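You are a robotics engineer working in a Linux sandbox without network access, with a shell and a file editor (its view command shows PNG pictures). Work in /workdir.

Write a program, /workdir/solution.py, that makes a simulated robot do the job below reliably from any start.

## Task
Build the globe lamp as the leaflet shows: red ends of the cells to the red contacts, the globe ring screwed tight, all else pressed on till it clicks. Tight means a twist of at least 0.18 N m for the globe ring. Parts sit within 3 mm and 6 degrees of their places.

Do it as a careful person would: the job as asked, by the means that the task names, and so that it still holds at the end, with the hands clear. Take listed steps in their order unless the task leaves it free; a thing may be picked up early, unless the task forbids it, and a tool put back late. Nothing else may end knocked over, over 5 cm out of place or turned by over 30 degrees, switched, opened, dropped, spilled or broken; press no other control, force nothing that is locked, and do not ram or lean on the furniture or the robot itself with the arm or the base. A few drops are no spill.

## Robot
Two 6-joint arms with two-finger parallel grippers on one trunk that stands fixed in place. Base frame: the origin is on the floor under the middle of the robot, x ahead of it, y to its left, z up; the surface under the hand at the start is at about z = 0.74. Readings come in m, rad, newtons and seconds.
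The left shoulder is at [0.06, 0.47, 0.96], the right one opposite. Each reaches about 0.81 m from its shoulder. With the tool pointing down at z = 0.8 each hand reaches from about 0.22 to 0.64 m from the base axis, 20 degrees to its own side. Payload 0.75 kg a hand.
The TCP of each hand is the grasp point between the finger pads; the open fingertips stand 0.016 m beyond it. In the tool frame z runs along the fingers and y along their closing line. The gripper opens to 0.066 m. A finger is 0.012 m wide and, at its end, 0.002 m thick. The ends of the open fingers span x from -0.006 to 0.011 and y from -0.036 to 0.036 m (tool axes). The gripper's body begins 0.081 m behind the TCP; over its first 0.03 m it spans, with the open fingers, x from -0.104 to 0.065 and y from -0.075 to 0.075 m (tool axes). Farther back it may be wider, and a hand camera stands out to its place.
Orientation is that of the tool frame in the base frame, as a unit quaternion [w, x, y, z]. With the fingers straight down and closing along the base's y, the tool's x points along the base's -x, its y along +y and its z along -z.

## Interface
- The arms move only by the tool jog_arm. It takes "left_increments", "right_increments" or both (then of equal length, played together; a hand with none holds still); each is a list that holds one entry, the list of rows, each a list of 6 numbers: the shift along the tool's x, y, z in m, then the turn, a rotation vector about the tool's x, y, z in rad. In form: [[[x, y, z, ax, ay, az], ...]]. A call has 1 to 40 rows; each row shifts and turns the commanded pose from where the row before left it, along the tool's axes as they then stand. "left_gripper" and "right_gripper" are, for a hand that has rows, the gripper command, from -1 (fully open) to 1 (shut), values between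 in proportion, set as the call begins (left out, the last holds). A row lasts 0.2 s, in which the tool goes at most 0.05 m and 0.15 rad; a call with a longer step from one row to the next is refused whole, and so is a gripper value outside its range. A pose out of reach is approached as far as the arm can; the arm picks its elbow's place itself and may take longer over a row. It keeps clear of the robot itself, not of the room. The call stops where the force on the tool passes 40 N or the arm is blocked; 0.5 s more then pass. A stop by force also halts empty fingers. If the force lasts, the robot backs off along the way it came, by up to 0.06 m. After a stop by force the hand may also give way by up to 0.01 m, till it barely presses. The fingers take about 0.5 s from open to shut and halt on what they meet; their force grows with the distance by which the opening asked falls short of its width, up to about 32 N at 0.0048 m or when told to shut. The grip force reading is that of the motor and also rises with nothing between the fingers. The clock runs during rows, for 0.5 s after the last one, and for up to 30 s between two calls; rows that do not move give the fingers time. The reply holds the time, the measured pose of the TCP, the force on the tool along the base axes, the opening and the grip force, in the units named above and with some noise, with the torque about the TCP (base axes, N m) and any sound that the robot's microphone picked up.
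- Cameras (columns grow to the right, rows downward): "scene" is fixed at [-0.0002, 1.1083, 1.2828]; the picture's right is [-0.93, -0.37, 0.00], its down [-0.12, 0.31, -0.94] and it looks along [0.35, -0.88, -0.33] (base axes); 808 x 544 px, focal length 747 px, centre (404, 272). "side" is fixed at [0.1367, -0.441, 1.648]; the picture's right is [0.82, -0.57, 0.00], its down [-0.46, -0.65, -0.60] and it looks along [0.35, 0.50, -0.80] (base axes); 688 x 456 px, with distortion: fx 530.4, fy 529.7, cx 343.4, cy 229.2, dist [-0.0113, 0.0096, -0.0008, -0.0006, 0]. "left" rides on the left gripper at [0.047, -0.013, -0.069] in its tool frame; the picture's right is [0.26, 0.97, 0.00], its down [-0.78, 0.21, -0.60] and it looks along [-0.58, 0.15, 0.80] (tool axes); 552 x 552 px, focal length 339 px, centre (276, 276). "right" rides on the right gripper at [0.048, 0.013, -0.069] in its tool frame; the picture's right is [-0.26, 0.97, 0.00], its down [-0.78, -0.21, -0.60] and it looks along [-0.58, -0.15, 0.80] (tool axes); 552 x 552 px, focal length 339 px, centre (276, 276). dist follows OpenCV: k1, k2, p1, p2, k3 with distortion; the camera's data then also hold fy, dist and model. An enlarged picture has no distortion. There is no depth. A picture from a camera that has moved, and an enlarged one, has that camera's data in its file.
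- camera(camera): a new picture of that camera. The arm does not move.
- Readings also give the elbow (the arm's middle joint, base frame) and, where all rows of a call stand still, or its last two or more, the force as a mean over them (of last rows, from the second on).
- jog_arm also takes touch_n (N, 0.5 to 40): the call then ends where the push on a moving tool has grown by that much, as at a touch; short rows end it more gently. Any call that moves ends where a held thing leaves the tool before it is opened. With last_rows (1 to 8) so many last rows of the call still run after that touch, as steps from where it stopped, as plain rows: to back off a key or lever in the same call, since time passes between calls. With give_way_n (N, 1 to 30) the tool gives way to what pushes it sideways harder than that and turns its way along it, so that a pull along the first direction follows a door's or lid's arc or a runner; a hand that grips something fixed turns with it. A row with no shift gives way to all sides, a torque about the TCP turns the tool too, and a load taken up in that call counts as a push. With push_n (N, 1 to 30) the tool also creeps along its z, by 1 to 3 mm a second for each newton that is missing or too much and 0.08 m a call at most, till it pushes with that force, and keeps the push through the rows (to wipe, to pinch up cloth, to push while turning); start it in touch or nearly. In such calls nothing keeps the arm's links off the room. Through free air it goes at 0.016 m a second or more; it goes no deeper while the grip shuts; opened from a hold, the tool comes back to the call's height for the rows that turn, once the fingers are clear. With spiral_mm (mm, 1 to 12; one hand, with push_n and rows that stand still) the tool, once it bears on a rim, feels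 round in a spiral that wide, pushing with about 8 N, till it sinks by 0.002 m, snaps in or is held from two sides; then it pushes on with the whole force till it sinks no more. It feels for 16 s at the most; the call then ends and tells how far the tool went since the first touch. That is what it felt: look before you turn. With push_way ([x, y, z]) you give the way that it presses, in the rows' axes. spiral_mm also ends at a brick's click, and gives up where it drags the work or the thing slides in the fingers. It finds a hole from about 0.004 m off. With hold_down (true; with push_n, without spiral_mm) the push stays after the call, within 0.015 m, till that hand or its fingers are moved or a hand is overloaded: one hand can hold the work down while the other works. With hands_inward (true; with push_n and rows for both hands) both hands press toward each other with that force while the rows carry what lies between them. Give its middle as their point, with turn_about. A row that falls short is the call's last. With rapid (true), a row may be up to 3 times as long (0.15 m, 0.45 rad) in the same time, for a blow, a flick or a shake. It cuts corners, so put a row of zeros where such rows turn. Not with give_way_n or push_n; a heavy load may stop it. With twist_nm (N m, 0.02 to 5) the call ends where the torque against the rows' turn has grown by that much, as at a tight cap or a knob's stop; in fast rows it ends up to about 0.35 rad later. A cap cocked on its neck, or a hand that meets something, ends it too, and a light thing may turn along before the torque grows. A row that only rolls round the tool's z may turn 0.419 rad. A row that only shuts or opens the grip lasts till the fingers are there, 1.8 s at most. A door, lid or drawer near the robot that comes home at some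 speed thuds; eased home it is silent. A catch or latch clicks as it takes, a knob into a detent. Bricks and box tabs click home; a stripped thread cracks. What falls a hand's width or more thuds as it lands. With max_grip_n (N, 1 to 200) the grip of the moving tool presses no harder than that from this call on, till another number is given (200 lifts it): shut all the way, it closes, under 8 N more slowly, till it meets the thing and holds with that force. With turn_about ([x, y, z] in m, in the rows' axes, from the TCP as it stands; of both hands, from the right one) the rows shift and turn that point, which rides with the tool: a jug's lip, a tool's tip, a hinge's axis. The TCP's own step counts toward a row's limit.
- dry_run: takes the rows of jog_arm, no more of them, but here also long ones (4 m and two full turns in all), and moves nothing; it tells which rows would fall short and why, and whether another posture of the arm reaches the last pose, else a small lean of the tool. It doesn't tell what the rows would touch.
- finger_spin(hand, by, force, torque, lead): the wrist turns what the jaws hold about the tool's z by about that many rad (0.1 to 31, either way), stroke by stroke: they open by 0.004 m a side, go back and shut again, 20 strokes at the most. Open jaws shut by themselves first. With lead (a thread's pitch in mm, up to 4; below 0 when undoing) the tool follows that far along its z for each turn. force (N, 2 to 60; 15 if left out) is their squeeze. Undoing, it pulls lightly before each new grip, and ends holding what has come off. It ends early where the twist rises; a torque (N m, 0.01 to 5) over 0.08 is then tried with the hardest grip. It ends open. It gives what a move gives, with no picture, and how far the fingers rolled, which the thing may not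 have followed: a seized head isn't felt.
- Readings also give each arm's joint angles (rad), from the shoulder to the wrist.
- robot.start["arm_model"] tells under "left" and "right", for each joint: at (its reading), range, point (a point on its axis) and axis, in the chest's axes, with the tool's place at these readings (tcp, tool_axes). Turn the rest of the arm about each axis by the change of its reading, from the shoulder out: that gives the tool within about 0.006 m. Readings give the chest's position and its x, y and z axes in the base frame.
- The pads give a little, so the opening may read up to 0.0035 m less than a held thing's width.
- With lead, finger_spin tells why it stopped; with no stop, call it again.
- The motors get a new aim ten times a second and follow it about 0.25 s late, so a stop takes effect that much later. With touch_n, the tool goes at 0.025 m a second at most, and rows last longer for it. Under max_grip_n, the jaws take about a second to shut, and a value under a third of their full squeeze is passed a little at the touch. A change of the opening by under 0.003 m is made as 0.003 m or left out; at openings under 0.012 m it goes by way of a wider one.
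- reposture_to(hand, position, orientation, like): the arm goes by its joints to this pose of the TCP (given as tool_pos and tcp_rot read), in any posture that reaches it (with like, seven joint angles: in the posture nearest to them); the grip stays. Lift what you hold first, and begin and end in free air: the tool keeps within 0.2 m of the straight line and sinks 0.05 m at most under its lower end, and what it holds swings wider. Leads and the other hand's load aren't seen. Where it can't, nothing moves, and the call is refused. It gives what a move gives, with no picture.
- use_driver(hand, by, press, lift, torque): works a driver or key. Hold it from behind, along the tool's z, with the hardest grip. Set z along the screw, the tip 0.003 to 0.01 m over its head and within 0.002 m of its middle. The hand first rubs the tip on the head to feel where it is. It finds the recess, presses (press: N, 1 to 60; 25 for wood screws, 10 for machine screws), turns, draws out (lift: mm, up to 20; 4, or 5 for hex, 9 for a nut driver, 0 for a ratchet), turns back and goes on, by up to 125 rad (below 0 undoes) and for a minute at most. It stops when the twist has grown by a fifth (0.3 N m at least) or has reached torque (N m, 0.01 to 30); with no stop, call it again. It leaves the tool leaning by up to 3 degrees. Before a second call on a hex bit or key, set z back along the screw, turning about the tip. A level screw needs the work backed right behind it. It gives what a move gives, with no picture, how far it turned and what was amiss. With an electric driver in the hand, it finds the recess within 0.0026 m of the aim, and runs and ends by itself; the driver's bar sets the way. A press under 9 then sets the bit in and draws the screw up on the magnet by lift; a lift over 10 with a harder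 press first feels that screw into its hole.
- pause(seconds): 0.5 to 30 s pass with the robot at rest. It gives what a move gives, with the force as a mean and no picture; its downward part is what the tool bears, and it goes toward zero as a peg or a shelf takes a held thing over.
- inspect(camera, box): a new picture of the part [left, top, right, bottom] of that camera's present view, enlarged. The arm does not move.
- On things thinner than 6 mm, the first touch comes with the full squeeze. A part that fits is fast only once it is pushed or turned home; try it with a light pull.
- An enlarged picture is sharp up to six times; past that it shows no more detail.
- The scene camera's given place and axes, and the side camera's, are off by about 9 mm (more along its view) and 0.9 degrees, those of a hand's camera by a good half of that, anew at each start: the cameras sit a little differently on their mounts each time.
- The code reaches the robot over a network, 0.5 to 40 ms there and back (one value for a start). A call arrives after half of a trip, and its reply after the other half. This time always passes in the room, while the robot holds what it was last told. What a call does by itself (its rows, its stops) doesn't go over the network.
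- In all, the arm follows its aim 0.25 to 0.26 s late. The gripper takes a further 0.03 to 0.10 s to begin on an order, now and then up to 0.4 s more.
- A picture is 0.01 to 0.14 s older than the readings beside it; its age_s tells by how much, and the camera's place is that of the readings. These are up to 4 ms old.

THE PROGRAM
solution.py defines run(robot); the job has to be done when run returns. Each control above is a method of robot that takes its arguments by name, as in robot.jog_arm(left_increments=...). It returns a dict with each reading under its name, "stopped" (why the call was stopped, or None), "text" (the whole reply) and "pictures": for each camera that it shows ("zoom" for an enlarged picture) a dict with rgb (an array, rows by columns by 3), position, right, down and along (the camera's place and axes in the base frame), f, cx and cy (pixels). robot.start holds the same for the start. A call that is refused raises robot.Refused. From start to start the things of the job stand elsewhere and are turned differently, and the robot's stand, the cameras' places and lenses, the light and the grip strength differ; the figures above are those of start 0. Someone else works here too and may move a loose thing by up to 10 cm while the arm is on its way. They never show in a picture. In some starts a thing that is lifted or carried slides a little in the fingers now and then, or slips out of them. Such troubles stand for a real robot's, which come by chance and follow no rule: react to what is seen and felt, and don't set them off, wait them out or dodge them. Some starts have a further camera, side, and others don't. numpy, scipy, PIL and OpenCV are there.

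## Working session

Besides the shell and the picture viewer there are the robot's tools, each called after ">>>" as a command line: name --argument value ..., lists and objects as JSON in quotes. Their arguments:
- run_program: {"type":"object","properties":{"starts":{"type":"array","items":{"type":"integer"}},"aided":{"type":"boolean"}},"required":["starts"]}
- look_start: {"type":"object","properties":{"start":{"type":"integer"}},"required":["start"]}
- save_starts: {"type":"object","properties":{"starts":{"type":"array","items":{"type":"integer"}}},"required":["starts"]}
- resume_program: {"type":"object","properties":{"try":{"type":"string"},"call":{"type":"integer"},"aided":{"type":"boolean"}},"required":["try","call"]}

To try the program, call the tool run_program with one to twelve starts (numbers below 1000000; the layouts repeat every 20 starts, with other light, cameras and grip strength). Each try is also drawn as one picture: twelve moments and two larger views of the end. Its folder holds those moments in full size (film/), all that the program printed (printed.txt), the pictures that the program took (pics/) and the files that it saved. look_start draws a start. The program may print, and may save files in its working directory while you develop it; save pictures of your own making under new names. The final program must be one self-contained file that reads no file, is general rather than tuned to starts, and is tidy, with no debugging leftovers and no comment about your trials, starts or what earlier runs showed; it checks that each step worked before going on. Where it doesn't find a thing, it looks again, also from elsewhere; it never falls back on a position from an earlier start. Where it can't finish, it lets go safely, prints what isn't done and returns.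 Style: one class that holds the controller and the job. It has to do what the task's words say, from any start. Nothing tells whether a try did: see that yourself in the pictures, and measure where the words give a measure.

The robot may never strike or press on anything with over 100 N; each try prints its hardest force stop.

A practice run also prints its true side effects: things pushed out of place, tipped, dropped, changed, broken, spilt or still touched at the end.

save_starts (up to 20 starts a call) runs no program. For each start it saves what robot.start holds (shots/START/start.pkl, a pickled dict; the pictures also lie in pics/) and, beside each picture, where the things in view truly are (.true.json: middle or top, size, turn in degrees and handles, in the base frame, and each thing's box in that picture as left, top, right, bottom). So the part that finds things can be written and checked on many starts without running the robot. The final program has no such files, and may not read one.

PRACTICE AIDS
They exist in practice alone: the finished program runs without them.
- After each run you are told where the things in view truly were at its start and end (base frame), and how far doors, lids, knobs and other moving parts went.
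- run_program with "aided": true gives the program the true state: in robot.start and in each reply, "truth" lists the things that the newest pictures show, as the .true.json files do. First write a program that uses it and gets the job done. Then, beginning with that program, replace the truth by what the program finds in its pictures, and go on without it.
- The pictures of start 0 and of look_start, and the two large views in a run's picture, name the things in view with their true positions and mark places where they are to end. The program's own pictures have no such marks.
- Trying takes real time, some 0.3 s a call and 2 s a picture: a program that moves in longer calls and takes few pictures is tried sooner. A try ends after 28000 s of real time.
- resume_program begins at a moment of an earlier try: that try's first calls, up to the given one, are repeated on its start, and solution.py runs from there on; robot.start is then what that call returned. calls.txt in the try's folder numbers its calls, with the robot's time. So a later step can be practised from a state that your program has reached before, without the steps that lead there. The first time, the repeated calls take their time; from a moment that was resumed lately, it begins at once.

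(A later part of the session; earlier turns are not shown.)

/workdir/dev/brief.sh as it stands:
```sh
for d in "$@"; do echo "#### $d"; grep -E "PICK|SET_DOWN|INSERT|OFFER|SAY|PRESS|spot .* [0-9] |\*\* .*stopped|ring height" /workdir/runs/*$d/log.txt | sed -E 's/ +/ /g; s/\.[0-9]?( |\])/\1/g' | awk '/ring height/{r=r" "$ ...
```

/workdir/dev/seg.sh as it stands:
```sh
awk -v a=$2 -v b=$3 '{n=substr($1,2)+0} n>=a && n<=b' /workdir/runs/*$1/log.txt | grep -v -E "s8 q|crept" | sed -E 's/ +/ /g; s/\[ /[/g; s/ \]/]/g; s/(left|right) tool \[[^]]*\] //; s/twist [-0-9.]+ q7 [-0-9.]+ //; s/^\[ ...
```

```bash
cd /workdir/dev; sh brief.sh 035_start68 035_start79; grep -h "held" ../runs/035_*/log.txt | awk '{print $4,$8,$NF}' | sort | awk '{a[$1]=a[$1]" "$3; q[$1]=q[$1]" "$2} END{for(k in a){print k,a[k]; print "  q",q[k]}}'
```

```text
#### 035_start68
[52 146] PICK base left cost 6 w 48 lean 24>24 [442 42 0] tilt 0 yaw -168 -> [335 0 0] tilt 0 yaw -90.0
[71 172] SET_DOWN base left lean 23 [335 0 0] tilt 0 yaw -90.0
[79 190] PICK cell right cost 0 w 18 lean 11>8 [ 460 -196 16] tilt 89 yaw -60 -> [354 -36 36] tilt 90 yaw -89.1
[90 209] INSERT cell right lean 8 [354 -36 36] tilt 90 yaw -89.1
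[108 230] OFFER 0 clicked
[113 236] PICK cell right cost 0 w 18 lean 0>0 [ 422 -217 16] tilt 90 yaw -60 -> [318 -36 36 ] tilt 90 yaw -89.1
[124 253] INSERT cell right lean 0 [318 -36 36 ] tilt 90 yaw -89.1
[148 280] OFFER 1 clicked
[153 286] PICK cover right cost 0 w 13 lean 16>17 [ 615 -238 -0] tilt 0 yaw -133 -> [335 -36 23] tilt 0 yaw -89.0
[164 302] INSERT cover right lean 16 [335 -36 23] tilt 0 yaw -89.0
[203 347] OFFER -1 clicked
[208 353] PICK stick left cost 2 w 17 lean 48>52 [556 134 16] tilt 100 yaw 97 -> [332 53 30] tilt 0 yaw -119.1
[227 380] INSERT stick left lean 51 [332 53 30] tilt 0 yaw -119.1
[246 413] OFFER -2 clicked
[251 421] PICK globe right cost 1 w 42 lean 32>32 [614 -85 0] tilt 0 yaw -5 -> [332 54 36] tilt 0 yaw 15.8
[269 447] INSERT globe right lean 31 [332 54 36] tilt 0 yaw 15.8
[274 460] SAY Trouble: the globe has slid in the fingers
[275 463] SET_DOWN globe right lean 32 [614 -85 0] tilt 0 yaw -1.8
[283 477] PICK globe right cost 1 w 42 lean 32>32 [614 -84 0] tilt 0 yaw -4 -> [332 53 36] tilt 0 yaw 15.9
[293 490] INSERT globe right lean 32 [332 53 36] tilt 0 yaw 15.9
[318 522] OFFER -0 
[324 533] PICK ring left cost 0 w 58 lean 8>8 [393 274 0] tilt 0 yaw -145 -> [333 55 35] tilt 0 yaw -179.2
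[336 550] INSERT ring left lean 7 [333 55 35] tilt 0 yaw -179.2
[341 563] SAY Trouble: the ring has slid in the fingers
[342 567] SET_DOWN ring left lean 1 [393 274 0] tilt 0 yaw -146.6
[350 579] PICK ring left cost 0 w 58 lean 8>8 [396 273 0] tilt 0 yaw -146 -> [333 55 35] tilt 0 yaw -179.1
[360 591] INSERT ring left lean 8 [333 55 35] tilt 0 yaw 165.9
[389 629] OFFER 50 
  ring heights  36 36 34 34 33 33 31 31
[470 823] ** jog_arm {'stopped in row 26 (left hand)': 'the torque grew by the amount asked; the commanded pose is now the measured one'}
  ring heights  30
[487 852] PICK hat left cost 0 w 54 lean 0>0 [546 322 0] tilt 0 yaw -160 -> [331 56 109] tilt 0 yaw 93.7
[499 870] INSERT hat left lean 0 [331 56 109] tilt 0 yaw 93.7
[512 899] OFFER 0 clicked
[519 913] SAY The lamp is built.
#### 035_start79
[52 147] PICK base left cost 8 w 48 lean 16>16 [489 83 0] tilt 0 yaw 108 -> [310 25 0] tilt 0 yaw -90.0
[65 171] SET_DOWN base left lean 16 [310 25 0] tilt 0 yaw -90.0
[74 196] PICK cell right cost 0 w 18 lean 8>8 [ 408 -137 17 ] tilt 90 yaw -69 -> [324 -9 35] tilt 90 yaw -90.3
[87 216] INSERT cell right lean 8 [324 -9 35] tilt 90 yaw -90.3
[109 241] OFFER 1 clicked
[114 246] PICK cell right cost 0 w 18 lean 16>16 [ 449 -121 17] tilt 90 yaw -69 -> [290 -8 36] tilt 90 yaw -90.2
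[124 258] ** jog_arm {'stopped in row 6 (right hand)': 'the held thing left the tool; the commanded pose is now the measured one'}
[124 260] SAY Trouble: the cell slipped out of the fingers
[134 280] spot cell 3 [ 444 -123 16] tilt 89 yaw -69.2
[134 280] PICK cell right cost 0 w 18 lean 7>0 [ 444 -123 16] tilt 89 yaw -69 -> [290 -8 36] tilt 90 yaw -90.2
[147 302] INSERT cell right lean 0 [290 -8 36] tilt 90 yaw -90.2
[162 321] OFFER 1 clicked
[167 326] PICK cover right cost 1 w 43 lean 16>16 [ 604 -156 -0] tilt 0 yaw -42 -> [308 -7 24 ] tilt 0 yaw -90.3
[179 347] INSERT cover right lean 17 [308 -7 24 ] tilt 0 yaw -90.3
[210 395] OFFER -0 clicked
[215 401] PICK stick left cost 4 w 17 lean 0>0 [469 275 17] tilt 100 yaw 13 -> [285 200 16] tilt 100 yaw 30.0
[231 430] SET_DOWN stick left lean 1 [285 200 16] tilt 100 yaw 30.0
[239 448] PICK stick left cost 2 w 17 lean 40>60 [284 200 16] tilt 100 yaw 28 -> [307 79 30] tilt 0 yaw -135.6
[252 462] INSERT stick left lean 57 [307 79 30] tilt 0 yaw -135.6
[258 478] SAY Trouble: the stick has slid in the fingers
[259 480] SET_DOWN stick left lean 47 [282 199 14] tilt 103 yaw 28.2
[268 500] PICK stick left cost 2 w 17 lean 40>62 [282 198 15] tilt 101 yaw 28 -> [308 80 30] tilt 0 yaw -136.1
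[280 513] INSERT stick left lean 62 [308 80 30] tilt 0 yaw -136.1
[286 530] SAY Trouble: the stick has slid in the fingers
[287 532] SET_DOWN stick left lean 41 [282 198 15 ] tilt 101 yaw 27.6
[296 551] PICK stick left cost 2 w 17 lean 40>61 [284 195 15] tilt 100 yaw 27 -> [309 80 30] tilt 0 yaw -135.9
[311 567] INSERT stick left lean 59 [309 80 30] tilt 0 yaw -135.9
[329 598] OFFER -0 clicked
[334 607] PICK globe left cost 0 w 42 lean 16>16 [597 299 0] tilt 0 yaw -69 -> [307 78 37] tilt 0 yaw -105.3
[345 624] INSERT globe left lean 15 [307 78 37] tilt 0 yaw -105.3
[362 652] OFFER 0 
[368 663] PICK ring left cost 2 w 58 lean 24>24 [599 147 0] tilt 0 yaw 124 -> [485 150 0] tilt 0 yaw 120.0
[379 676] SET_DOWN ring left lean 24 [460 125 0] tilt 0 yaw 120.0
[387 688] PICK ring left cost 0 w 58 lean 8>8 [458 123 0] tilt 0 yaw 118 -> [309 78 34] tilt 0 yaw 104.7
[398 699] INSERT ring left lean 7 [309 78 34] tilt 0 yaw 104.7
[426 738] OFFER 0 
  ring heights  36 36 34 35 33 33 31 31
[510 936] ** jog_arm {'stopped in row 26 (left hand)': 'the torque grew by the amount asked; the commanded pose is now the measured one'}
  ring heights  30
[528 966] PICK hat left cost 0 w 54 lean 0>0 [502 351 -0 ] tilt 0 yaw 76 -> [308 80 109 ] tilt 0 yaw 93.4
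[540 983] INSERT hat left lean 1 [308 80 109 ] tilt 0 yaw 93.4
[558 1014] OFFER 0 clicked
[565 1030] SAY The lamp is built.
jog_arm  one'}
  q  6
cell  0.5 0.5 0.3 0.4 0.6 0.7 0.9 0.5 0.4 0.7 0.3 1.0 0.8 0.1 0.2 0.3 0.1 0.3 0.3 0.3 0.3 0.4 0.9 0.2 0.9 0.4 0.8 0.7 0.7 0.6 0.7 1.7 0.9 1.7 0.4 1.6
  q  0.70 0.70 0.71 0.72 0.76 0.77 0.78 0.79 0.80 0.80 0.81 0.81 0.82 0.83 0.84 0.84 0.85 0.85 0.86 0.86 0.86 0.86 0.86 0.87 0.87 0.88 0.91 0.93 0.93 0.94 0.94 0.94 0.95 0.95 0.96 0.96
base  1.9 0.7 0.6 0.6 0.8 1.2 1.0 0.4 1.0 0.7 1.8 0.6
  q  0.77 0.81 0.82 0.82 0.82 0.85 0.88 0.90 0.91 0.92 0.93 0.94
hat  0.4 0.3 1.6 0.3 0.6 1.6 1.6 0.5 0.5 0.8 0.8 0.8 1.5 1.5 0.4 1.4 0.4 0.4
  q  0.76 0.86 0.87 0.88 0.90 0.90 0.90 0.91 0.91 0.91 0.91 0.92 0.92 0.92 0.93 0.93 0.94 0.95
ring  1.8 3.1 1.8 1.6 1.9 1.7 2.3 0.5 0.5 0.2 1.4 0.7 6.0 0.1 0.6 6.1 0.1 0.6 0.6 0.8 1.7 0.6 0.6 0.5 0.6 0.6 0.8 1.4 1.4 1.7 0.5 0.5 0.5
  q  0.76 0.76 0.79 0.80 0.80 0.81 0.81 0.82 0.83 0.84 0.85 0.86 0.86 0.87 0.87 0.87 0.88 0.88 0.89 0.89 0.89 0.90 0.90 0.91 0.91 0.91 0.91 0.91 0.91 0.91 0.93 0.93 0.93
globe  0.7 0.8 0.3 0.3 0.4 0.6 0.6 0.4 0.5 1.5 5.9 0.6 0.1 5.9 0.3 0.2 2.2 0.2 0.2 2.2 2.2 0.1 0.3 0.3 0.6 0.7 0.9
  q  0.86 0.86 0.92 0.93 0.93 0.93 0.93 0.94 0.94 0.94 0.94 0.95 0.96 0.96 0.97 0.98 0.98 0.99 0.99 0.99 0.99 1.00 1.00 1.00 1.00 1.00 1.00
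stick  2.4 1.0 0.8 1.0 2.8 4.0 3.0 4.5 4.7 0.6 0.8 2.7 0.7 1.3 2.2 1.2 0.9 2.7 4.0 3.3 1.0 1.4 2.9 3.1 0.8 0.3 3.3 0.4 1.2 0.9 1.0 2.2 3.7 0.2
  q  0.46 0.54 0.63 0.63 0.63 0.64 0.65 0.67 0.67 0.70 0.70 0.70 0.71 0.71 0.71 0.72 0.73 0.73 0.73 0.74 0.77 0.77 0.77 0.77 0.79 0.80 0.80 0.81 0.81 0.82 0.82 0.84 0.84 0.87
cover  0.8 0.4 2.8 0.8 1.1 0.3 0.3 2.9 0.3 0.7 0.3 0.4 0.4 1.1 0.2 0.3 0.4 0.7 0.7 1.1 2.8 0.6 0.7 0.7 0.7 0.8 1.1 1.1 2.8 2.9 0.7 2.9
  q  0.90 0.91 0.92 0.93 0.93 0.94 0.94 0.94 0.95 0.95 0.96 0.96 0.96 0.96 0.97 0.97 0.97 0.97 0.97 0.97 0.97 0.98 0.98 0.98 0.98 0.98 0.98 0.98 0.98 0.98 0.99 0.99
```

View /workdir/runs/035_start79/film.png

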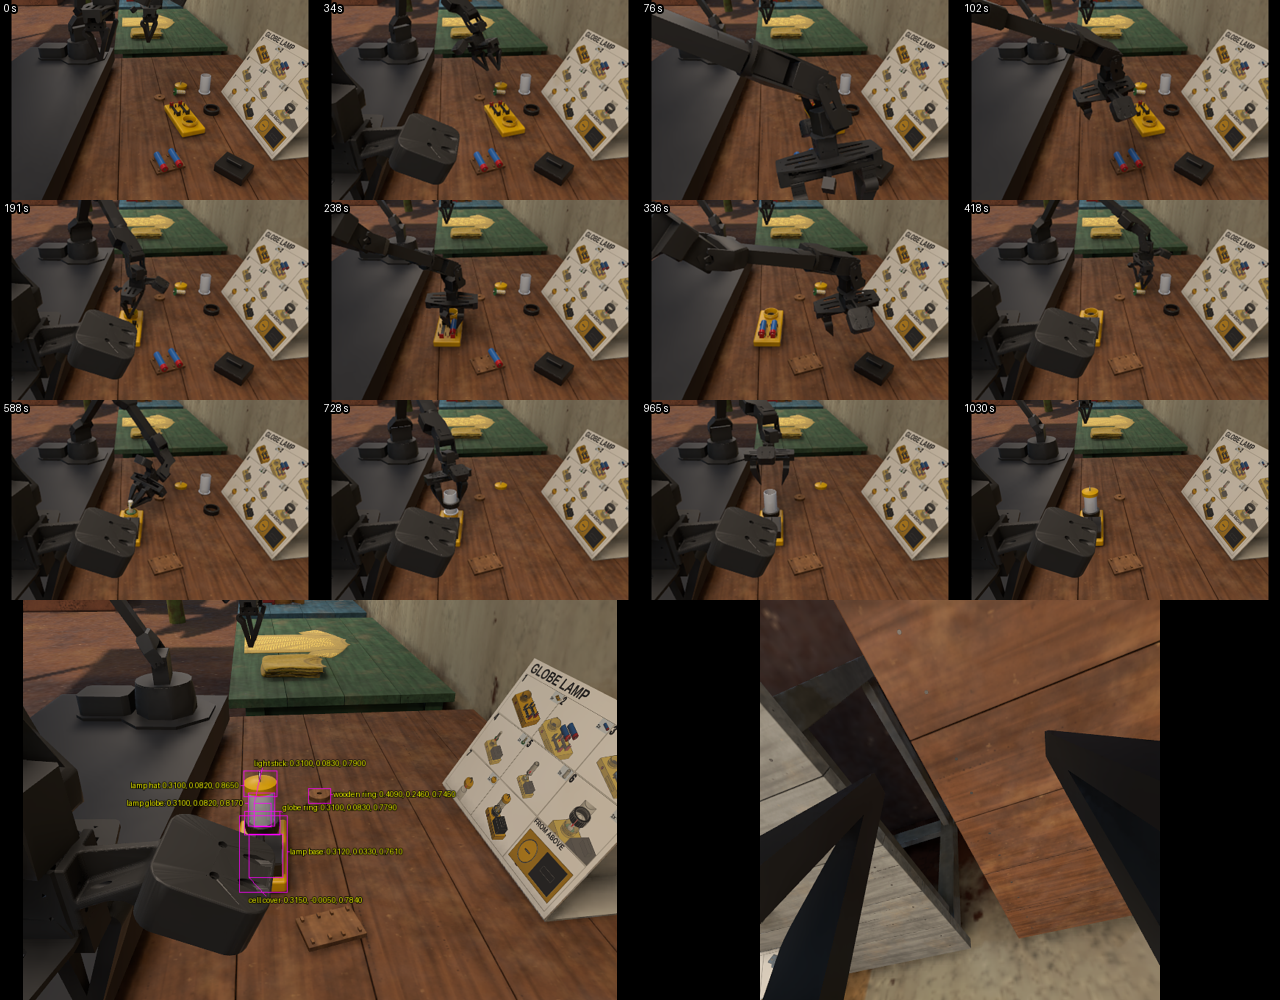

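```bash
cd /workdir/dev; sh seg.sh 035_start79 239 332 | grep -v "^[0-9]* \. "; grep -h -B3 "held stick" ../runs/035_start{61,68,78,80,81}/log.txt | grep -E "held stick|shut|PICK" | sed -E 's/ +/ /g' | cut -c1-130
```

```text
239 match stick pic [59] s6 q 0.85 col 0.85 [-0.9 0.3 -0.] [0.1 -0.1 -2.]
239 PICK stick left cost 2.6 w 17 lean 40>60 [284.1 200.3 16.2] tilt 100.4 yaw 28.1 -> [307.7 79.5 30.1] tilt 0.0 yaw -135.6
242 match stick pic [60] s6 q 0.88 col 0.81 [-1.7 -0.5 -1.1] [-1.2 2.1 0.]
244 match stick pic [61] s2 q 0.86 col 0.80 [-0.4 0. -0.3] [-0.4 0.9 0.2]
249 settle 3 [-1. -0.5 -0.2] [-0.2 0.6 0.2]
250 shut F [-0.1 -1.4 5.1] open 15.7
252 held stick pic [62] q 0.84 [2. 1.2 1.4] [1.4 -2.4 0.4] slid 3.7
252 INSERT stick left lean 57 [307.7 79.5 30.1] tilt 0.0 yaw -135.6
255 held stick pic [63] q 0.67 [0.2 0.6 0.3] [0.1 0.3 0.1] slid 4.5
255 match base pic [63] s6 q 0.78 col 0.66 [0.4 -0.8 -0.2] [0.1 -0.1 0.2]
258 held stick pic [64] q 0.67 [0.4 0.2 0.1] [-0. -0.6 0.1] slid 4.7
258 match base pic [64] s2 q 0.81 col 0.80 [0. 1.5 0.2] [-0.1 0. -0.7]
258 LOSE stick has slid in the fingers
258 SAY Trouble: the stick has slid in the fingers
259 shut F [-11.8 10. 5.3] open 15.7
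259 SET_DOWN stick left lean 47 [282. 199.8 14.7] tilt 103.9 yaw 28.2
268 match stick pic [66] s6 q 0.76 col 0.81 [0.2 -1.7 0.7] [0.9 -1.8 -0.3]
268 PICK stick left cost 2.7 w 17 lean 40>62 [282.3 198.1 15.5] tilt 101.9 yaw 28.0 -> [308.6 80.3 30.1] tilt 0.1 yaw -136.1
271 match stick pic [67] s6 q 0.84 col 0.79 [-0.9 -0.2 -0.9] [-0.3 0.4 -0.1]
273 match stick pic [68] s2 q 0.88 col 0.81 [1.3 0.4 0.5] [0.5 -1.1 -0.3]
277 settle 2 [-0.2 1. -0.4] [-0.2 -0. 0.]
278 shut F [4.6 -3.2 -1.6] open 15.7
280 held stick pic [69] q 0.77 [0.5 0.3 1.2] [0.1 0.1 0.4] slid 1.4
280 INSERT stick left lean 62 [308.6 80.3 30.1] tilt 0.1 yaw -136.1
283 held stick pic [70] q 0.64 [-0.2 -0.1 -4.] [-1. 0.9 0.2] slid 4.0
283 match base pic [70] s6 q 0.70 col 0.51 [0.1 -1.4 0.1] [0.1 -0. 0.7]
286 held stick pic [71] q 0.73 [0.2 -0. 0.] [-0.1 -0.4 -0.1] slid 4.0
286 match base pic [71] s2 q 0.80 col 0.78 [0.7 1.4 0.6] [-0. -0. -0.4]
286 LOSE stick has slid in the fingers
286 SAY Trouble: the stick has slid in the fingers
287 shut F [-11.4 9.6 5.6] open 15.7
287 SET_DOWN stick left lean 41 [282.6 198.3 15.] tilt 101.2 yaw 27.6
296 match stick pic [73] s6 q 0.82 col 0.80 [2.3 -2.7 0.8] [0.2 -0.4 -0.3]
296 PICK stick left cost 2.6 w 17 lean 40>61 [284.9 195.6 15.8] tilt 100.8 yaw 27.3 -> [309.2 80.3 30.5] tilt 0.0 yaw -135.9
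299 match stick pic [74] s6 q 0.86 col 0.79 [0.4 0. 0.3] [-0.1 0.3 0.1]
301 match stick pic [75] s2 q 0.88 col 0.81 [-1.1 -0. -0.7] [-0.8 1.4 -0.2]
308 settle 5 [0.5 -0.9 0.5] [-0.3 0.1 0.4]
309 shut F [5.5 -2.9 -2.8] open 15.7
311 held stick pic [76] q 0.84 [0.1 0.5 1.5] [0.6 -1.4 -0.3] slid 2.2
311 INSERT stick left lean 59 [309.2 80.3 30.5] tilt 0.0 yaw -135.9
314 held stick pic [77] q 0.63 [0.2 0.5 0.3] [0.2 0.3 0.1] slid 2.8
314 match base pic [77] s6 q 0.78 col 0.66 [-0.7 -1.6 0.] [0. -0.1 0.4]
317 held stick pic [78] q 0.65 [0.3 0.2 0.1] [-0. -0.3 0.] slid 3.0
317 match base pic [78] s2 q 0.80 col 0.80 [0. 1.4 0.5] [-0. 0. -0.6]
321 settle 3 [-0.4 0.3 0.1] [-0. 0.3 -0.5]
321 bear 34 F [-12.5 9. 5.5] open 15.7 [-0.4 0.3 7.1] [-0. 0.3 -0.5]
328 ** jog_arm {'heard': 'snap'}
329 OFFER -0.5 clicked
[207 370] shut left tool [444. 320.5 22.1] F [ 3.1 -0.3 0.1] open 15.5
[209 372] held stick pic [52] q 0.54 [-0.1 -0.9 0.3] [ 0.6 -0.2 0.5] slid 1.0
[212 388] held stick pic [53] q 0.77 [ 0.1 0.1 -0.1] [ 0.6 -0.7 -0. ] slid 1.0
[215 393] held stick pic [54] q 0.72 [ 0.1 -0. -0.2] [ 0.2 -0.4 0. ] slid 1.2
[225 378] shut left tool [551.3 166.9 20.7] F [11.2 -4.1 -4.7] open 15.8
[227 380] held stick pic [52] q 0.63 [0.1 0.6 0. ] [1. 0.4 0.7] slid 1.0
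[230 393] held stick pic [53] q 0.79 [-0.2 -0.1 -1.3] [ 1.1 -0.7 -0. ] slid 0.8
[233 398] held stick pic [54] q 0.70 [0. 0. 0.] [ 0.1 -0. 0.1] slid 0.8
[196 367] shut left tool [465.3 62.9 22.1] F [-11.3 10.5 4.8] open 15.6
[198 369] held stick pic [52] q 0.80 [ 0. -0. -0.9] [ 0.1 -1.5 0.1] slid 0.3
[200 383] held stick pic [53] q 0.81 [ 0. -0. 0.] [ 0.2 -0. -0.2] slid 0.4
[215 410] shut right tool [417.5 44.9 22. ] F [ -9.4 -10.4 5.7] open 15.6
[217 411] held stick pic [57] q 0.63 [ 0.1 0.6 -0.4] [0.1 0.2 0.4] slid 0.8
[219 422] held stick pic [58] q 0.77 [-0.4 0.2 -2.2] [ 0.2 -0.1 0. ] slid 2.9
[221 425] held stick pic [59] q 0.80 [ 0.2 0. -0.4] [-0.1 -0.6 0. ] slid 3.3
[223 429] held stick pic [60] q 0.77 [-0. -0.1 0.2] [-0.1 0.2 0.1] slid 3.1
[226 435] held stick pic [61] q 0.74 [-0.1 0. -0.2] [ 0.1 0.1 -0. ] slid 3.3
[241 451] held stick pic [62] q 0.73 [-0.2 0.1 0.5] [ 0.3 1.1 -0.2] slid 2.7
[252 462] held stick pic [63] q 0.70 [-0.3 0.4 0. ] [ 1. 0.5 -0.1] slid 2.7
[263 474] held stick pic [64] q 0.71 [-0.3 0.4 0.4] [ 1.1 0.9 -0. ] slid 2.2
[225 410] shut left tool [517.9 183.9 29.3] F [-11.5 5. 4.2] open 15.5
[227 412] held stick pic [61] q 0.87 [ 0. 0. -0.1] [-0.1 -0.2 -0.2] slid 0.2
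[229 420] held stick pic [62] q 0.70 [-0.1 -0.2 -0.3] [ 0.1 -0.1 -0.2] slid 0.6
[232 426] held stick pic [63] q 0.71 [ 0.1 0.2 -0.1] [ 0.4 -0.3 -0. ] slid 0.7
[216 380] shut left tool [443.3 321.3 20.4] F [ 0.3 -0.8 4. ] open 15.5
[218 382] held stick pic [52] q 0.46 [0.7 1.1 0.4] [ 2.6 -1.2 0. ] slid 2.4
[221 398] held stick pic [53] q 0.81 [-0. 0. -0.7] [ 1.3 -1.5 0.1] slid 1.2
[224 403] held stick pic [54] q 0.73 [ 0. 0. -0.4] [ 0.2 -0.5 0. ] slid 0.9
[245 425] held stick pic [55] q 0.71 [-0.2 -0.4 0.5] [-1.1 0.9 0. ] slid 1.3
```

```bash
cd /workdir; cat src/f_find.py src/c_mesh.py
```

```text
# ---------------------------------------------------------------- finding things on the table

# The bounds of each colour's three tones, in the palette's order.
BOUNDS = np.float32([((0.3, 0.62), (0.14, 0.4), (2, 3.1)), ((0.1, 0.7), (0.45, 9), (0, 9)),
                     ((-0.1, 0.34), (-0.07, 0.19), (0, 2.68)), ((-0.1, 0.3), (-0.07, 0.24), (2.68, 9)),
                     ((-9, 0.1), (-9, -0.07), (0, 9)), ((0.7, 9), (-9, 0.45), (0, 9)), ((-9, 0.05), (0.12, 9), (0, 9)),
                     ((0.3, 0.6), (0.18, 0.42), (2.7, 9)), ((-0.1, 0.3), (-0.07, 0.45), (0, 9)),
                     ((-0.1, 0.7), (-0.07, 0.45), (0, 2.4))])
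SEARCH_STEP = 3


def halved(view):
    """A view at half its size, free only where it looks down at the table."""
    small = SimpleNamespace(rgb=cv2.pyrDown(view.rgb), tones=cv2.pyrDown(view.tones), C=view.C, K=np.diag([0.5, 0.5, 1]) @ view.K)
    small.free = view.free[::2, ::2] & steep(small, 0.35)
    return small


def likeness(seen, colour, sheen=0.0):
    """How well tones agree with a colour, which a sheen may make that much brighter."""
    low, high = BOUNDS[colour, :, 0], BOUNDS[colour, :, 1] + np.float32(Z * sheen)
    shares = [np.minimum(seen[..., k] - low[..., k], high[..., k] - seen[..., k]) / softness
              for k, softness in enumerate((0.08, 0.06, 0.25))]
    return np.clip(np.min(shares, axis=0) + 0.5, 0, 1)


def colour_maps(views, colour, heights, hiders=()):
    """For each height, a map of the share of the views that show a colour there."""
    shown = np.zeros((len(heights), *np.array(MAP_SHAPE) // SEARCH_STEP, 2), np.float32)
    for view in views:
        usable = (view.free & (silhouette(view, hiders) == 0)).astype(np.float32)
        both = cv2.merge([likeness(view.tones, colour) * usable, usable])
        for level, z in enumerate(heights):
            shown[level] += to_map(view, both, z, SEARCH_STEP)
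    return shown[..., 0] / (shown[..., 1] + 0.1)


def probes(mesh, rest, count=60):
    """Groups (colour, weight, points) of a resting shape; the last lies round it and must not show its colour."""
    (corners, normals), random = faces_of(mesh, rest), np.random.default_rng(0)
    area = np.linalg.norm(normals, axis=1) * (unit(normals)[:, 2] > -0.2)
    shares, groups = np.sqrt(np.bincount(mesh.colours, area)), []
    for colour in np.flatnonzero(shares):
        mine = area * (mesh.colours == colour)
        faces = corners[random.choice(len(area), count, p=mine / mine.sum())]
        groups.append((colour, shares[colour] / shares.sum(), (faces * random.dirichlet((1, 1, 1), count)[..., None]).sum(1)))
    rim = np.vstack([corners.reshape(-1, 3)[:, :2] + 8 * MM * rot(Z * k * np.pi / 4)[0, :2] for k in range(8)])
    rim = rim[np.tile(ConvexHull(rim).vertices, 2)]
    way = np.r_[0, np.cumsum(np.linalg.norm(np.diff(rim, axis=0), axis=1))]
    around = [np.interp(np.linspace(0, way[len(rim) // 2], count), way, rim[:, k]) for k in (0, 1)]
    return groups + [(shares.argmax(), -1, np.c_[np.transpose(around), np.full(count, corners[..., 2].min() + 6 * MM)])]


def leaflet_probes():
    face = lattice((-0.205, 0.205, 42), (0.004, 0.008, 2), (TABLE + 0.005, TABLE + 0.005, 1))
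    beside = lattice((-0.222, 0.222, 2), (0.005, 0.03, 6), (TABLE, TABLE, 1))
    beside[:, 2] += 1.7 * beside[:, 1]
    return [(WHITE, 1, face), (WHITE, -1, np.vstack([beside, face[::2] - (0, 0.012, 0.005)]))]


def sweep(views, wanted, yaws, known):
    """Slides and turns groups of probes over the whole table; gives the best score and that motion.
    Colours that the known scene may show don't count."""
    pad, groups = 80, []
    for colour, weight, points in wanted:
        heights, levels = np.unique(np.round(points[:, 2] / 0.005) * 0.005, return_inverse=True)
        hiders = [(mesh, T) for mesh, T in known if colour in mesh.colours or mesh is SHAPES["leaflet"]]
        maps = np.pad(colour_maps(views, colour, heights, hiders), ((0, 0), (pad, pad), (pad, pad)))
        groups.append((maps if weight > 0 else 1 - maps, abs(weight), levels, points))
    rows, cols = np.array(MAP_SHAPE) // SEARCH_STEP
    x, y = np.moveaxis(map_points(SEARCH_STEP)[:rows, :cols, :2], 2, 0)
    allowed, best = (x > 0.2) & (np.hypot((x - 0.3) / 0.58, y / 0.62) < 1), (-1, None)
    for yaw in yaws:
        score = allowed.astype(np.float32)
        for maps, weight, levels, points in groups:
            total = np.zeros_like(score)
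            for level, (i, j, _) in zip(levels, np.round(points @ rot(Z * yaw).T / (SEARCH_STEP * MAP_STEP)).astype(int) + pad):
                total += maps[level, i:i + rows, j:j + cols]
            score *= (total / len(points) + 0.01) ** np.float32(weight)
        k = score.argmax()
        if score.flat[k] > best[0]:
            best = score.flat[k], flat(x.flat[k], y.flat[k], yaw, 0)
    return best


def agreement(views, mesh, T, others):
    """The share of a shape's visible surface at which the pictures show its colours."""
    shares = []
    for view in views:
        pixels = np.clip(project(view, apply(T, mesh.points))[0], 0, np.array(view.rgb.shape[1::-1]) - 1)
        spots = lattice(*zip(pixels.min(0), pixels.max(0), (24, 24))).astype(int)
        colours, depth = first_hits(view, [(mesh, T)], spots)
        seen = (depth < first_hits(view, others, spots)[1]) & view.free[spots[:, 1], spots[:, 0]]
        shares += list(likeness(view.tones[spots[:, 1], spots[:, 0]], colours, 0.25)[seen])
    return np.sum(shares) / (len(shares) + 3)


def loop_turned(views, T):
    """The hat's pose, turned so that its loop lies where the pictures show no yellow."""
    turns = T @ spins(180)[np.r_[-45:45]]
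    angle, darkness = np.linspace(0.4, np.pi - 0.4, 21), np.zeros(len(turns))
    wire = placed(turns, np.c_[9.2 * np.cos(angle), 0 * angle, 17.7 + 12.4 * np.sin(angle)] * MM)
    for view in views:
        blurred = cv2.GaussianBlur(view.tones[..., 1], (0, 0), max(view.K[0, 0] * MM / project(view, T[:3, 3])[1], 0.5))
        darkness -= cv2.remap(blurred, project(view, wire)[0].astype(np.float32), None, cv2.INTER_LINEAR).sum(1)
    return turns[darkness.argmax()]


def match(views, thing, spread, others, search=6):
    """Fits a thing to the views; gives its pose and how well its edges and colours agree with them."""
    T, share = fit(views, thing.mesh, thing.T, spread, others, search * MM)
    return T, np.sqrt(share * agreement(views, thing.mesh, T, others))


def match_held(view, thing, tool, others):
    """Fits a thing in the fingers. It is taken to have slid or swung there only if that fits clearly better."""
    T, quality = match([view], thing, free_to([2, 0.3, 2], [1, 4, 1], tool[:3, :3]), others, 2)
    found = [(quality + 0.1, T, quality)]
    for swing in (0,) if quality > 0.65 else (0, -0.4, 0.4, -0.8, 0.8, -1.2, 1.2):
        swung = SimpleNamespace(mesh=thing.mesh, T=tool @ pose(PAD, Y * swing) @ inv(tool @ pose(PAD)) @ thing.T)
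        T, quality = match([view], swung, free_to([8, 0.3, 8], [1, 15, 1], tool[:3, :3]), others, 8)
        found.append((quality - 0.05 * bool(swing), T, quality))
    return max(found, key=lambda entry: entry[0])[1:]


def in_sight(view, thing, others, least=80):
    """Whether a view should show enough of a thing's outline to fit it."""
    return len(outline(view, thing.mesh, thing.T, others)[0]) > least


def nearest_views(views, point, count=5):
    """The views that show a point from nearest, clear of the fingers and the picture's edge."""
    def nearness(view):
        pixel, depth = project(view, point)
        inside = (pixel > 20).all() and (pixel < np.array(view.rgb.shape[1::-1]) - 20).all()
        return (inside and view.free[int(pixel[1]), int(pixel[0])]) / depth
    return sorted((view for view in views if nearness(view) > 0), key=nearness)[-count:]


def locate(views, thing, rests, others):
    """Looks for a thing all over the table; gives its likeliest pose and how well that matches."""
    small, found = [halved(view) for view in views], []
    for rest in rests:
        score, motion = sweep(small, probes(thing.mesh, rest), circle(72 if thing.kind == "base" else 36), others)
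        guess = SimpleNamespace(mesh=thing.mesh, T=motion @ rest)
        near = nearest_views(views, apply(guess.T, middle_of(thing.mesh)))
        guess.T, quality = match(near, guess, free_to([8, 8, 0.5], [1, 1, 10]), others)
        found.append((score * quality, guess.T, quality))
        if thing.kind == "cover":
            guess.T = motion @ rest @ pose(turn=Z * np.pi / 2)
            across, quality = match(near, guess, free_to([8, 8, 0.5], [1, 1, 10]), others)
            found.append((score * quality, across, quality))
        if lying(rest):
            propped, quality = match(near, guess, free_to(4, [8, 8, 5]), others, 4)
            found.append((score * (quality - 0.04), propped, quality))
    return max(found, key=lambda entry: entry[0])[1:]


# ---------------------------------------------------------------- shapes (sizes in mm)

WOOD, YELLOW, BLACK, WHITE, BLUE, RED, GREEN, PALE_WOOD, STEEL, DARK = range(10)
PALETTE = np.array([(115, 70, 45), (185, 135, 10), (36, 33, 31), (165, 160, 162), (35, 75, 130), (145, 20, 25),
                    (30, 72, 30), (140, 90, 52), (80, 72, 65), (24, 22, 22)], np.float32)


def lathe(profile, sides=40):
    """A solid of revolution about z; profile rows (radius, z, colour) run anticlockwise round its section."""
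    profile = np.array(profile, float)
    angle = np.arange(sides) * 2 * np.pi / sides
    points = np.dstack([np.outer(profile[:, 0], np.cos(angle)), np.outer(profile[:, 0], np.sin(angle)),
                        np.outer(profile[:, 1], np.ones(sides))]).reshape(-1, 3)
    a = np.arange(len(points))
    b = a - a % sides + (a + 1) % sides
    c, d = (a + sides) % len(points), (b + sides) % len(points)
    return points, np.vstack([np.c_[a, b, d], np.c_[a, d, c]]), np.tile(np.repeat(profile[:, 2], sides), 2)


def hull(points, colour):
    solid = ConvexHull(points)
    faces, corners = solid.simplices.copy(), solid.points[solid.simplices]
    inward = (np.cross(corners[:, 1] - corners[:, 0], corners[:, 2] - corners[:, 0]) * solid.equations[:, :3]).sum(1) < 0
    faces[inward] = faces[inward, ::-1]
    return solid.points, faces, np.full(len(faces), colour)


def block(centre, size, colour, radius=0.0):
    """A box whose edges are rounded by the radius."""
    signs = np.array([(x, y, z) for x in (-1, 1) for y in (-1, 1) for z in (-1, 1)])
    bulge = unit(np.abs(signs[1:] + 1)) * radius if radius else np.zeros((1, 3))
    return hull((signs[:, None] * (np.array(size) / 2 - radius + bulge)).reshape(-1, 3) + centre, colour)


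def moved(solid, T):
    return (apply(T, solid[0]),) + solid[1:]


def shape(*solids):
    """A mesh in metres, with each edge's two ends and two faces."""
    offsets = np.cumsum([0] + [len(solid[0]) for solid in solids])
    points = np.vstack([solid[0] for solid in solids]) * MM
    faces = np.vstack([solid[1] + offset for solid, offset in zip(solids, offsets)])
    ends = np.sort(np.dstack([faces, np.roll(faces, 1, 1)]).reshape(-1, 2), axis=1)
    order = np.lexsort(ends.T).reshape(-1, 2)
    return SimpleNamespace(points=points, faces=faces, colours=np.concatenate([s[2] for s in solids]).astype(int),
                           ends=ends[order[:, 0]], sides=order // 3)


def joined(first, second, T):
    """One shape made of two, the second at pose T in the first one's frame."""
    return shape((first.points / MM, first.faces, first.colours),
                 (apply(T, second.points) / MM, second.faces, second.colours))


def faces_of(mesh, T):
    """The corners of a shape's faces at pose T, and their normals, each as long as twice its face's area."""
    corners = apply(T, mesh.points)[mesh.faces]
    return corners, np.cross(corners[:, 1] - corners[:, 0], corners[:, 2] - corners[:, 0])


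def finger_solids(side):
    blade = [(-2, 0, 15.6), (9, 0, 15.6), (-2, 2.2, 15.6), (9, 2.2, 15.6), (-17, 4, -27), (-17, 14, -27),
             (21, 5, -39), (22.5, 25, -39)]
    root = [(-17, 4, -27), (-17, 14, -27), (-37, 9, -81), (-37, 42, -81), (21, 5, -37), (22, 30, -37),
            (28, 5, -46), (28, 42, -46), (32, 9, -81), (32, 42, -81)]
    return [hull(np.array(points) * (1, side, 1), DARK) for points in (blade, root)]


FINGERS = {side: shape(*finger_solids(side)) for side in (1, -1)}


# ---------------------------------------------------------------- fitting shapes to pictures
# A scene is a list of (shape, pose).

def tones(rgb):
    """Two colour ratios and a brightness, on a log scale."""
    r, g, b = np.moveaxis(np.log(np.asarray(rgb, np.float32) + 14), -1, 0)
    return np.stack([r - g, 0.7 * (g - b), 0.2 * (r + g + b)], -1)


def tints(rgb):
    """Two colour differences and a brightness; unlike the tones, they leave blurred edges in place."""
    return np.asarray(rgb, np.float32) @ np.float32([(1, 0, 0.2), (-1, 0.7, 0.2), (0, -0.7, 0.2)])


TONES = tones(PALETTE)


def fingers_of(view):
    tool = view.C @ inv(camera_mount(view.arm))
    return [(FINGERS[side], tool @ pose(Y * side * view.opening / 2)) for side in (1, -1)]


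def drawn(view, mesh, T):
    """A shape's pixels and depths, and which of its faces look at the camera."""
    pixels, depth = project(view, apply(T, mesh.points))
    a, b, c = pixels[mesh.faces].transpose(1, 0, 2)
    area = (b - a)[:, 0] * (c - a)[:, 1] - (b - a)[:, 1] * (c - a)[:, 0]
    return pixels, depth, area < -1e-6


def silhouette(view, scene):
    mask = np.zeros(view.rgb.shape[:2], np.uint8)
    for mesh, T in scene:
        pixels, depth, front = drawn(view, mesh, T)
        for face in mesh.faces[front & (depth[mesh.faces].max(1) > 0.002)]:
            cv2.fillConvexPoly(mask, np.round(pixels[face]).astype(np.int32), 1)
    return mask


def clear_of(view, scene):
    return cv2.dilate(silhouette(view, scene), np.ones((9, 9), np.uint8)) == 0


def first_hits(view, scene, spots):
    """The colour and depth that the scene shows at each pixel; the table lies behind it all."""
    colours, nearness = np.full(len(spots), WOOD), np.full(len(spots), 1e-3)
    spots = np.c_[spots, np.ones(len(spots))]
    for mesh, T in scene:
        pixels, depth, front = drawn(view, mesh, T)
        corners = pixels[mesh.faces]
        front &= (depth[mesh.faces].min(1) > 0.002) & (corners.max(1) > spots[:, :2].min(0)).all(1)
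        front &= (corners.min(1) < spots[:, :2].max(0)).all(1)
        if front.any():
            share = spots @ inv(np.dstack([corners[front], np.ones((front.sum(), 3))]))
            near = (share / depth[mesh.faces[front]][:, None]).sum(2) * (share.min(2) > -1e-6)
            closer = near.max(0) > nearness
            colours[closer] = mesh.colours[front][near.argmax(0)][closer]
            nearness = np.maximum(nearness, near.max(0))
    return colours, 1 / nearness


def mirroring(view, mesh, T):
    """Which faces of a shape are wide, black and seen at such a slant that they mirror the table."""
    corners, normals = faces_of(mesh, T)
    slant = (unit(normals) * unit(view.C[:3, 3] - corners.mean(1))).sum(1)
    return (mesh.colours == BLACK) & (np.linalg.norm(normals, axis=1) > (30 * MM) ** 2) & (slant > 0.02) & (slant < 0.25)


def edge_points(view, mesh, T):
    """Evenly spaced points on a shape's outline and colour edges in the free part of a view, with their normals."""
    pixels, depth, front = drawn(view, mesh, T)
    facing, colours = front[mesh.sides], mesh.colours[mesh.sides]
    shown = (facing[:, 0] != facing[:, 1]) | (facing[:, 0] & (colours[:, 0] != colours[:, 1]))
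    edges = mesh.ends[shown & ~mirroring(view, mesh, T)[mesh.sides].any(1)]
    edges = edges[depth[edges].min(1) > 0.015]
    along = pixels[edges[:, 1]] - pixels[edges[:, 0]]
    length = np.r_[0, np.cumsum(np.linalg.norm(along, axis=1) + 1e-9)]
    index = np.interp(np.arange(0.5, length[-1], 2.5), length, np.arange(len(length)))
    part, index = index % 1, index.astype(int)
    shares = np.c_[1 - part, part] / depth[edges[index]]
    points = (mesh.points[edges[index]] * shares[..., None]).sum(1) / shares.sum(1)[:, None]
    spots = project(view, apply(T, points))[0].astype(int)
    keep = (spots > 4).all(1) & (spots < np.array(view.rgb.shape[1::-1]) - 5).all(1)
    keep[keep] = view.free[spots[keep, 1], spots[keep, 0]]
    return points[keep], unit(along[index[keep]])[:, ::-1] * (1, -1)


def outline(view, mesh, T, others, count=200):
    """Points on a shape's visible colour edges, with their normals in the picture and the colours on both sides."""
    points, normals = edge_points(view, mesh, T)
    spots, depth = project(view, apply(T, points))
    keep, colours = np.zeros(len(points), bool), np.zeros((3, len(points)), int)
    for some in np.array_split(np.argsort(np.arange(len(points)) * 0.618034 % 1), len(points) // 250 + 1):
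        if len(some) and keep.sum() < count:
            probes = np.vstack([spots[some] + shift * normals[some] for shift in (-1.6, 0, 1.6)])
            colours[:, some], nearest = (x.reshape(3, -1) for x in first_hits(view, [(mesh, T), *others], probes))
            contrast = np.linalg.norm(TONES[colours[2, some]] - TONES[colours[0, some]], axis=1)
            keep[some] = (nearest[1] > depth[some] - 1.5 * MM) & (contrast > 0.1)
    return points[keep], normals[keep], colours[::2, keep]


def edge_strengths(image, spots, normals, steps, offsets):
    """How much of the expected colour step the picture shows at each offset along each normal."""
    total = 0
    for sideways in (-1, 0, 1):
        line = (spots + sideways * normals[:, ::-1] * (1, -1))[:, None] + normals[:, None] * offsets[:, None]
        after, before = (cv2.remap(image, (line + s * normals[:, None]).astype(np.float32), None,
                                   cv2.INTER_LINEAR, borderMode=cv2.BORDER_REPLICATE) for s in (1, -1))
        total = total + ((after - before) * steps[:, None]).sum(2) / 3
    return np.maximum(total / (steps ** 2).sum(1)[:, None], 0)


def edge_terms(view, T, contour, blur):
    """For each outline point the way to the picture's edge (px), its weight, and its derivative by T."""
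    points, normals, (behind, ahead) = contour
    image, palette = (view.tones, TONES) if blur > 2 else (view.tints, tints(PALETTE))
    world = apply(T, points)
    spots, depth = project(view, world)
    offsets = np.arange(-3 * blur - 2, 3 * blur + 2.1, 0.5)
    strength = edge_strengths(image, spots, normals, palette[ahead] - palette[behind], offsets)
    before, middle, after = strength[:, :-2], strength[:, 1:-1], strength[:, 2:]
    peak = offsets[1:-1] + 0.25 * (before - after) / np.minimum(before - 2 * middle + after, -1e-6)
    vote = ((middle > before) & (middle >= after)) * np.minimum(middle / 0.35, 1) ** 2 * middle ** 0.5
    vote = vote * np.exp(-0.5 * (peak / blur) ** 2)
    slope = normals @ view.C[:3, :2].T * view.K[0, 0] - ((spots - view.K[:2, 2]) * normals).sum(1)[:, None] * view.C[:3, 2]
    slope /= depth[:, None]
    return ((vote * peak).sum(1) / (vote.sum(1) + 1e-9), vote.sum(1) / (vote.sum(1) + 0.08),
            np.c_[slope, np.cross(world - T[:3, 3], slope)])


def fit(views, mesh, T, spread, others=(), search=6 * MM):
    """Moves a shape from pose T onto its edges in the views. The spread says how far it may go, as a
    6 x 6 factor of the covariance of its twist. Gives the pose and the share of the outline that was found."""
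    guess, prior = T, inv(spread @ spread.T)
    sizes = [view.K[0, 0] / max(project(view, T[:3, 3])[1], 0.07) for view in views]
    found = np.zeros(0)
    for blur in np.geomspace(search, 0.2 * MM, 5):
        contours = [outline(view, mesh, T, others) for view in views]
        for _ in range(4):
            H, g, found = prior.copy(), prior @ gap(guess, T), np.zeros(0)
            for view, contour, size in zip(views, contours, sizes):
                if len(contour[0]) >= 10:
                    pixels = max(blur * size, 0.9)
                    way, weight, J = edge_terms(view, T, contour, pixels)
                    found = np.r_[found, weight > 0.5]
                    weight = weight * min(1, 60 / len(way)) / pixels ** 2
                    H, g = H + (J.T * weight) @ J, g + (J.T * weight) @ way
            T = nudged(T, np.linalg.solve(H, g))
    return T, found.mean() if len(found) >= 40 else 0.0


def free_to(shift, turn, axes=np.eye(3)):
    """A spread for fit: shifts (mm) along and turns (degrees) about the given axes."""
    return np.kron(np.eye(2), axes) * np.r_[np.ones(3) * shift * MM, np.radians(np.ones(3) * turn)]


def prepare(view):
    """Adds a view's colour tones, balanced on the table's colour, and where the fingers leave it free."""
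    balanced = cv2.GaussianBlur(view.rgb, (0, 0), 0.6) * (PALETTE[WOOD] / view.arm.table_colour)
    view.tones, view.tints = tones(balanced), tints(balanced)
    view.free = clear_of(view, fingers_of(view))
    return view
```

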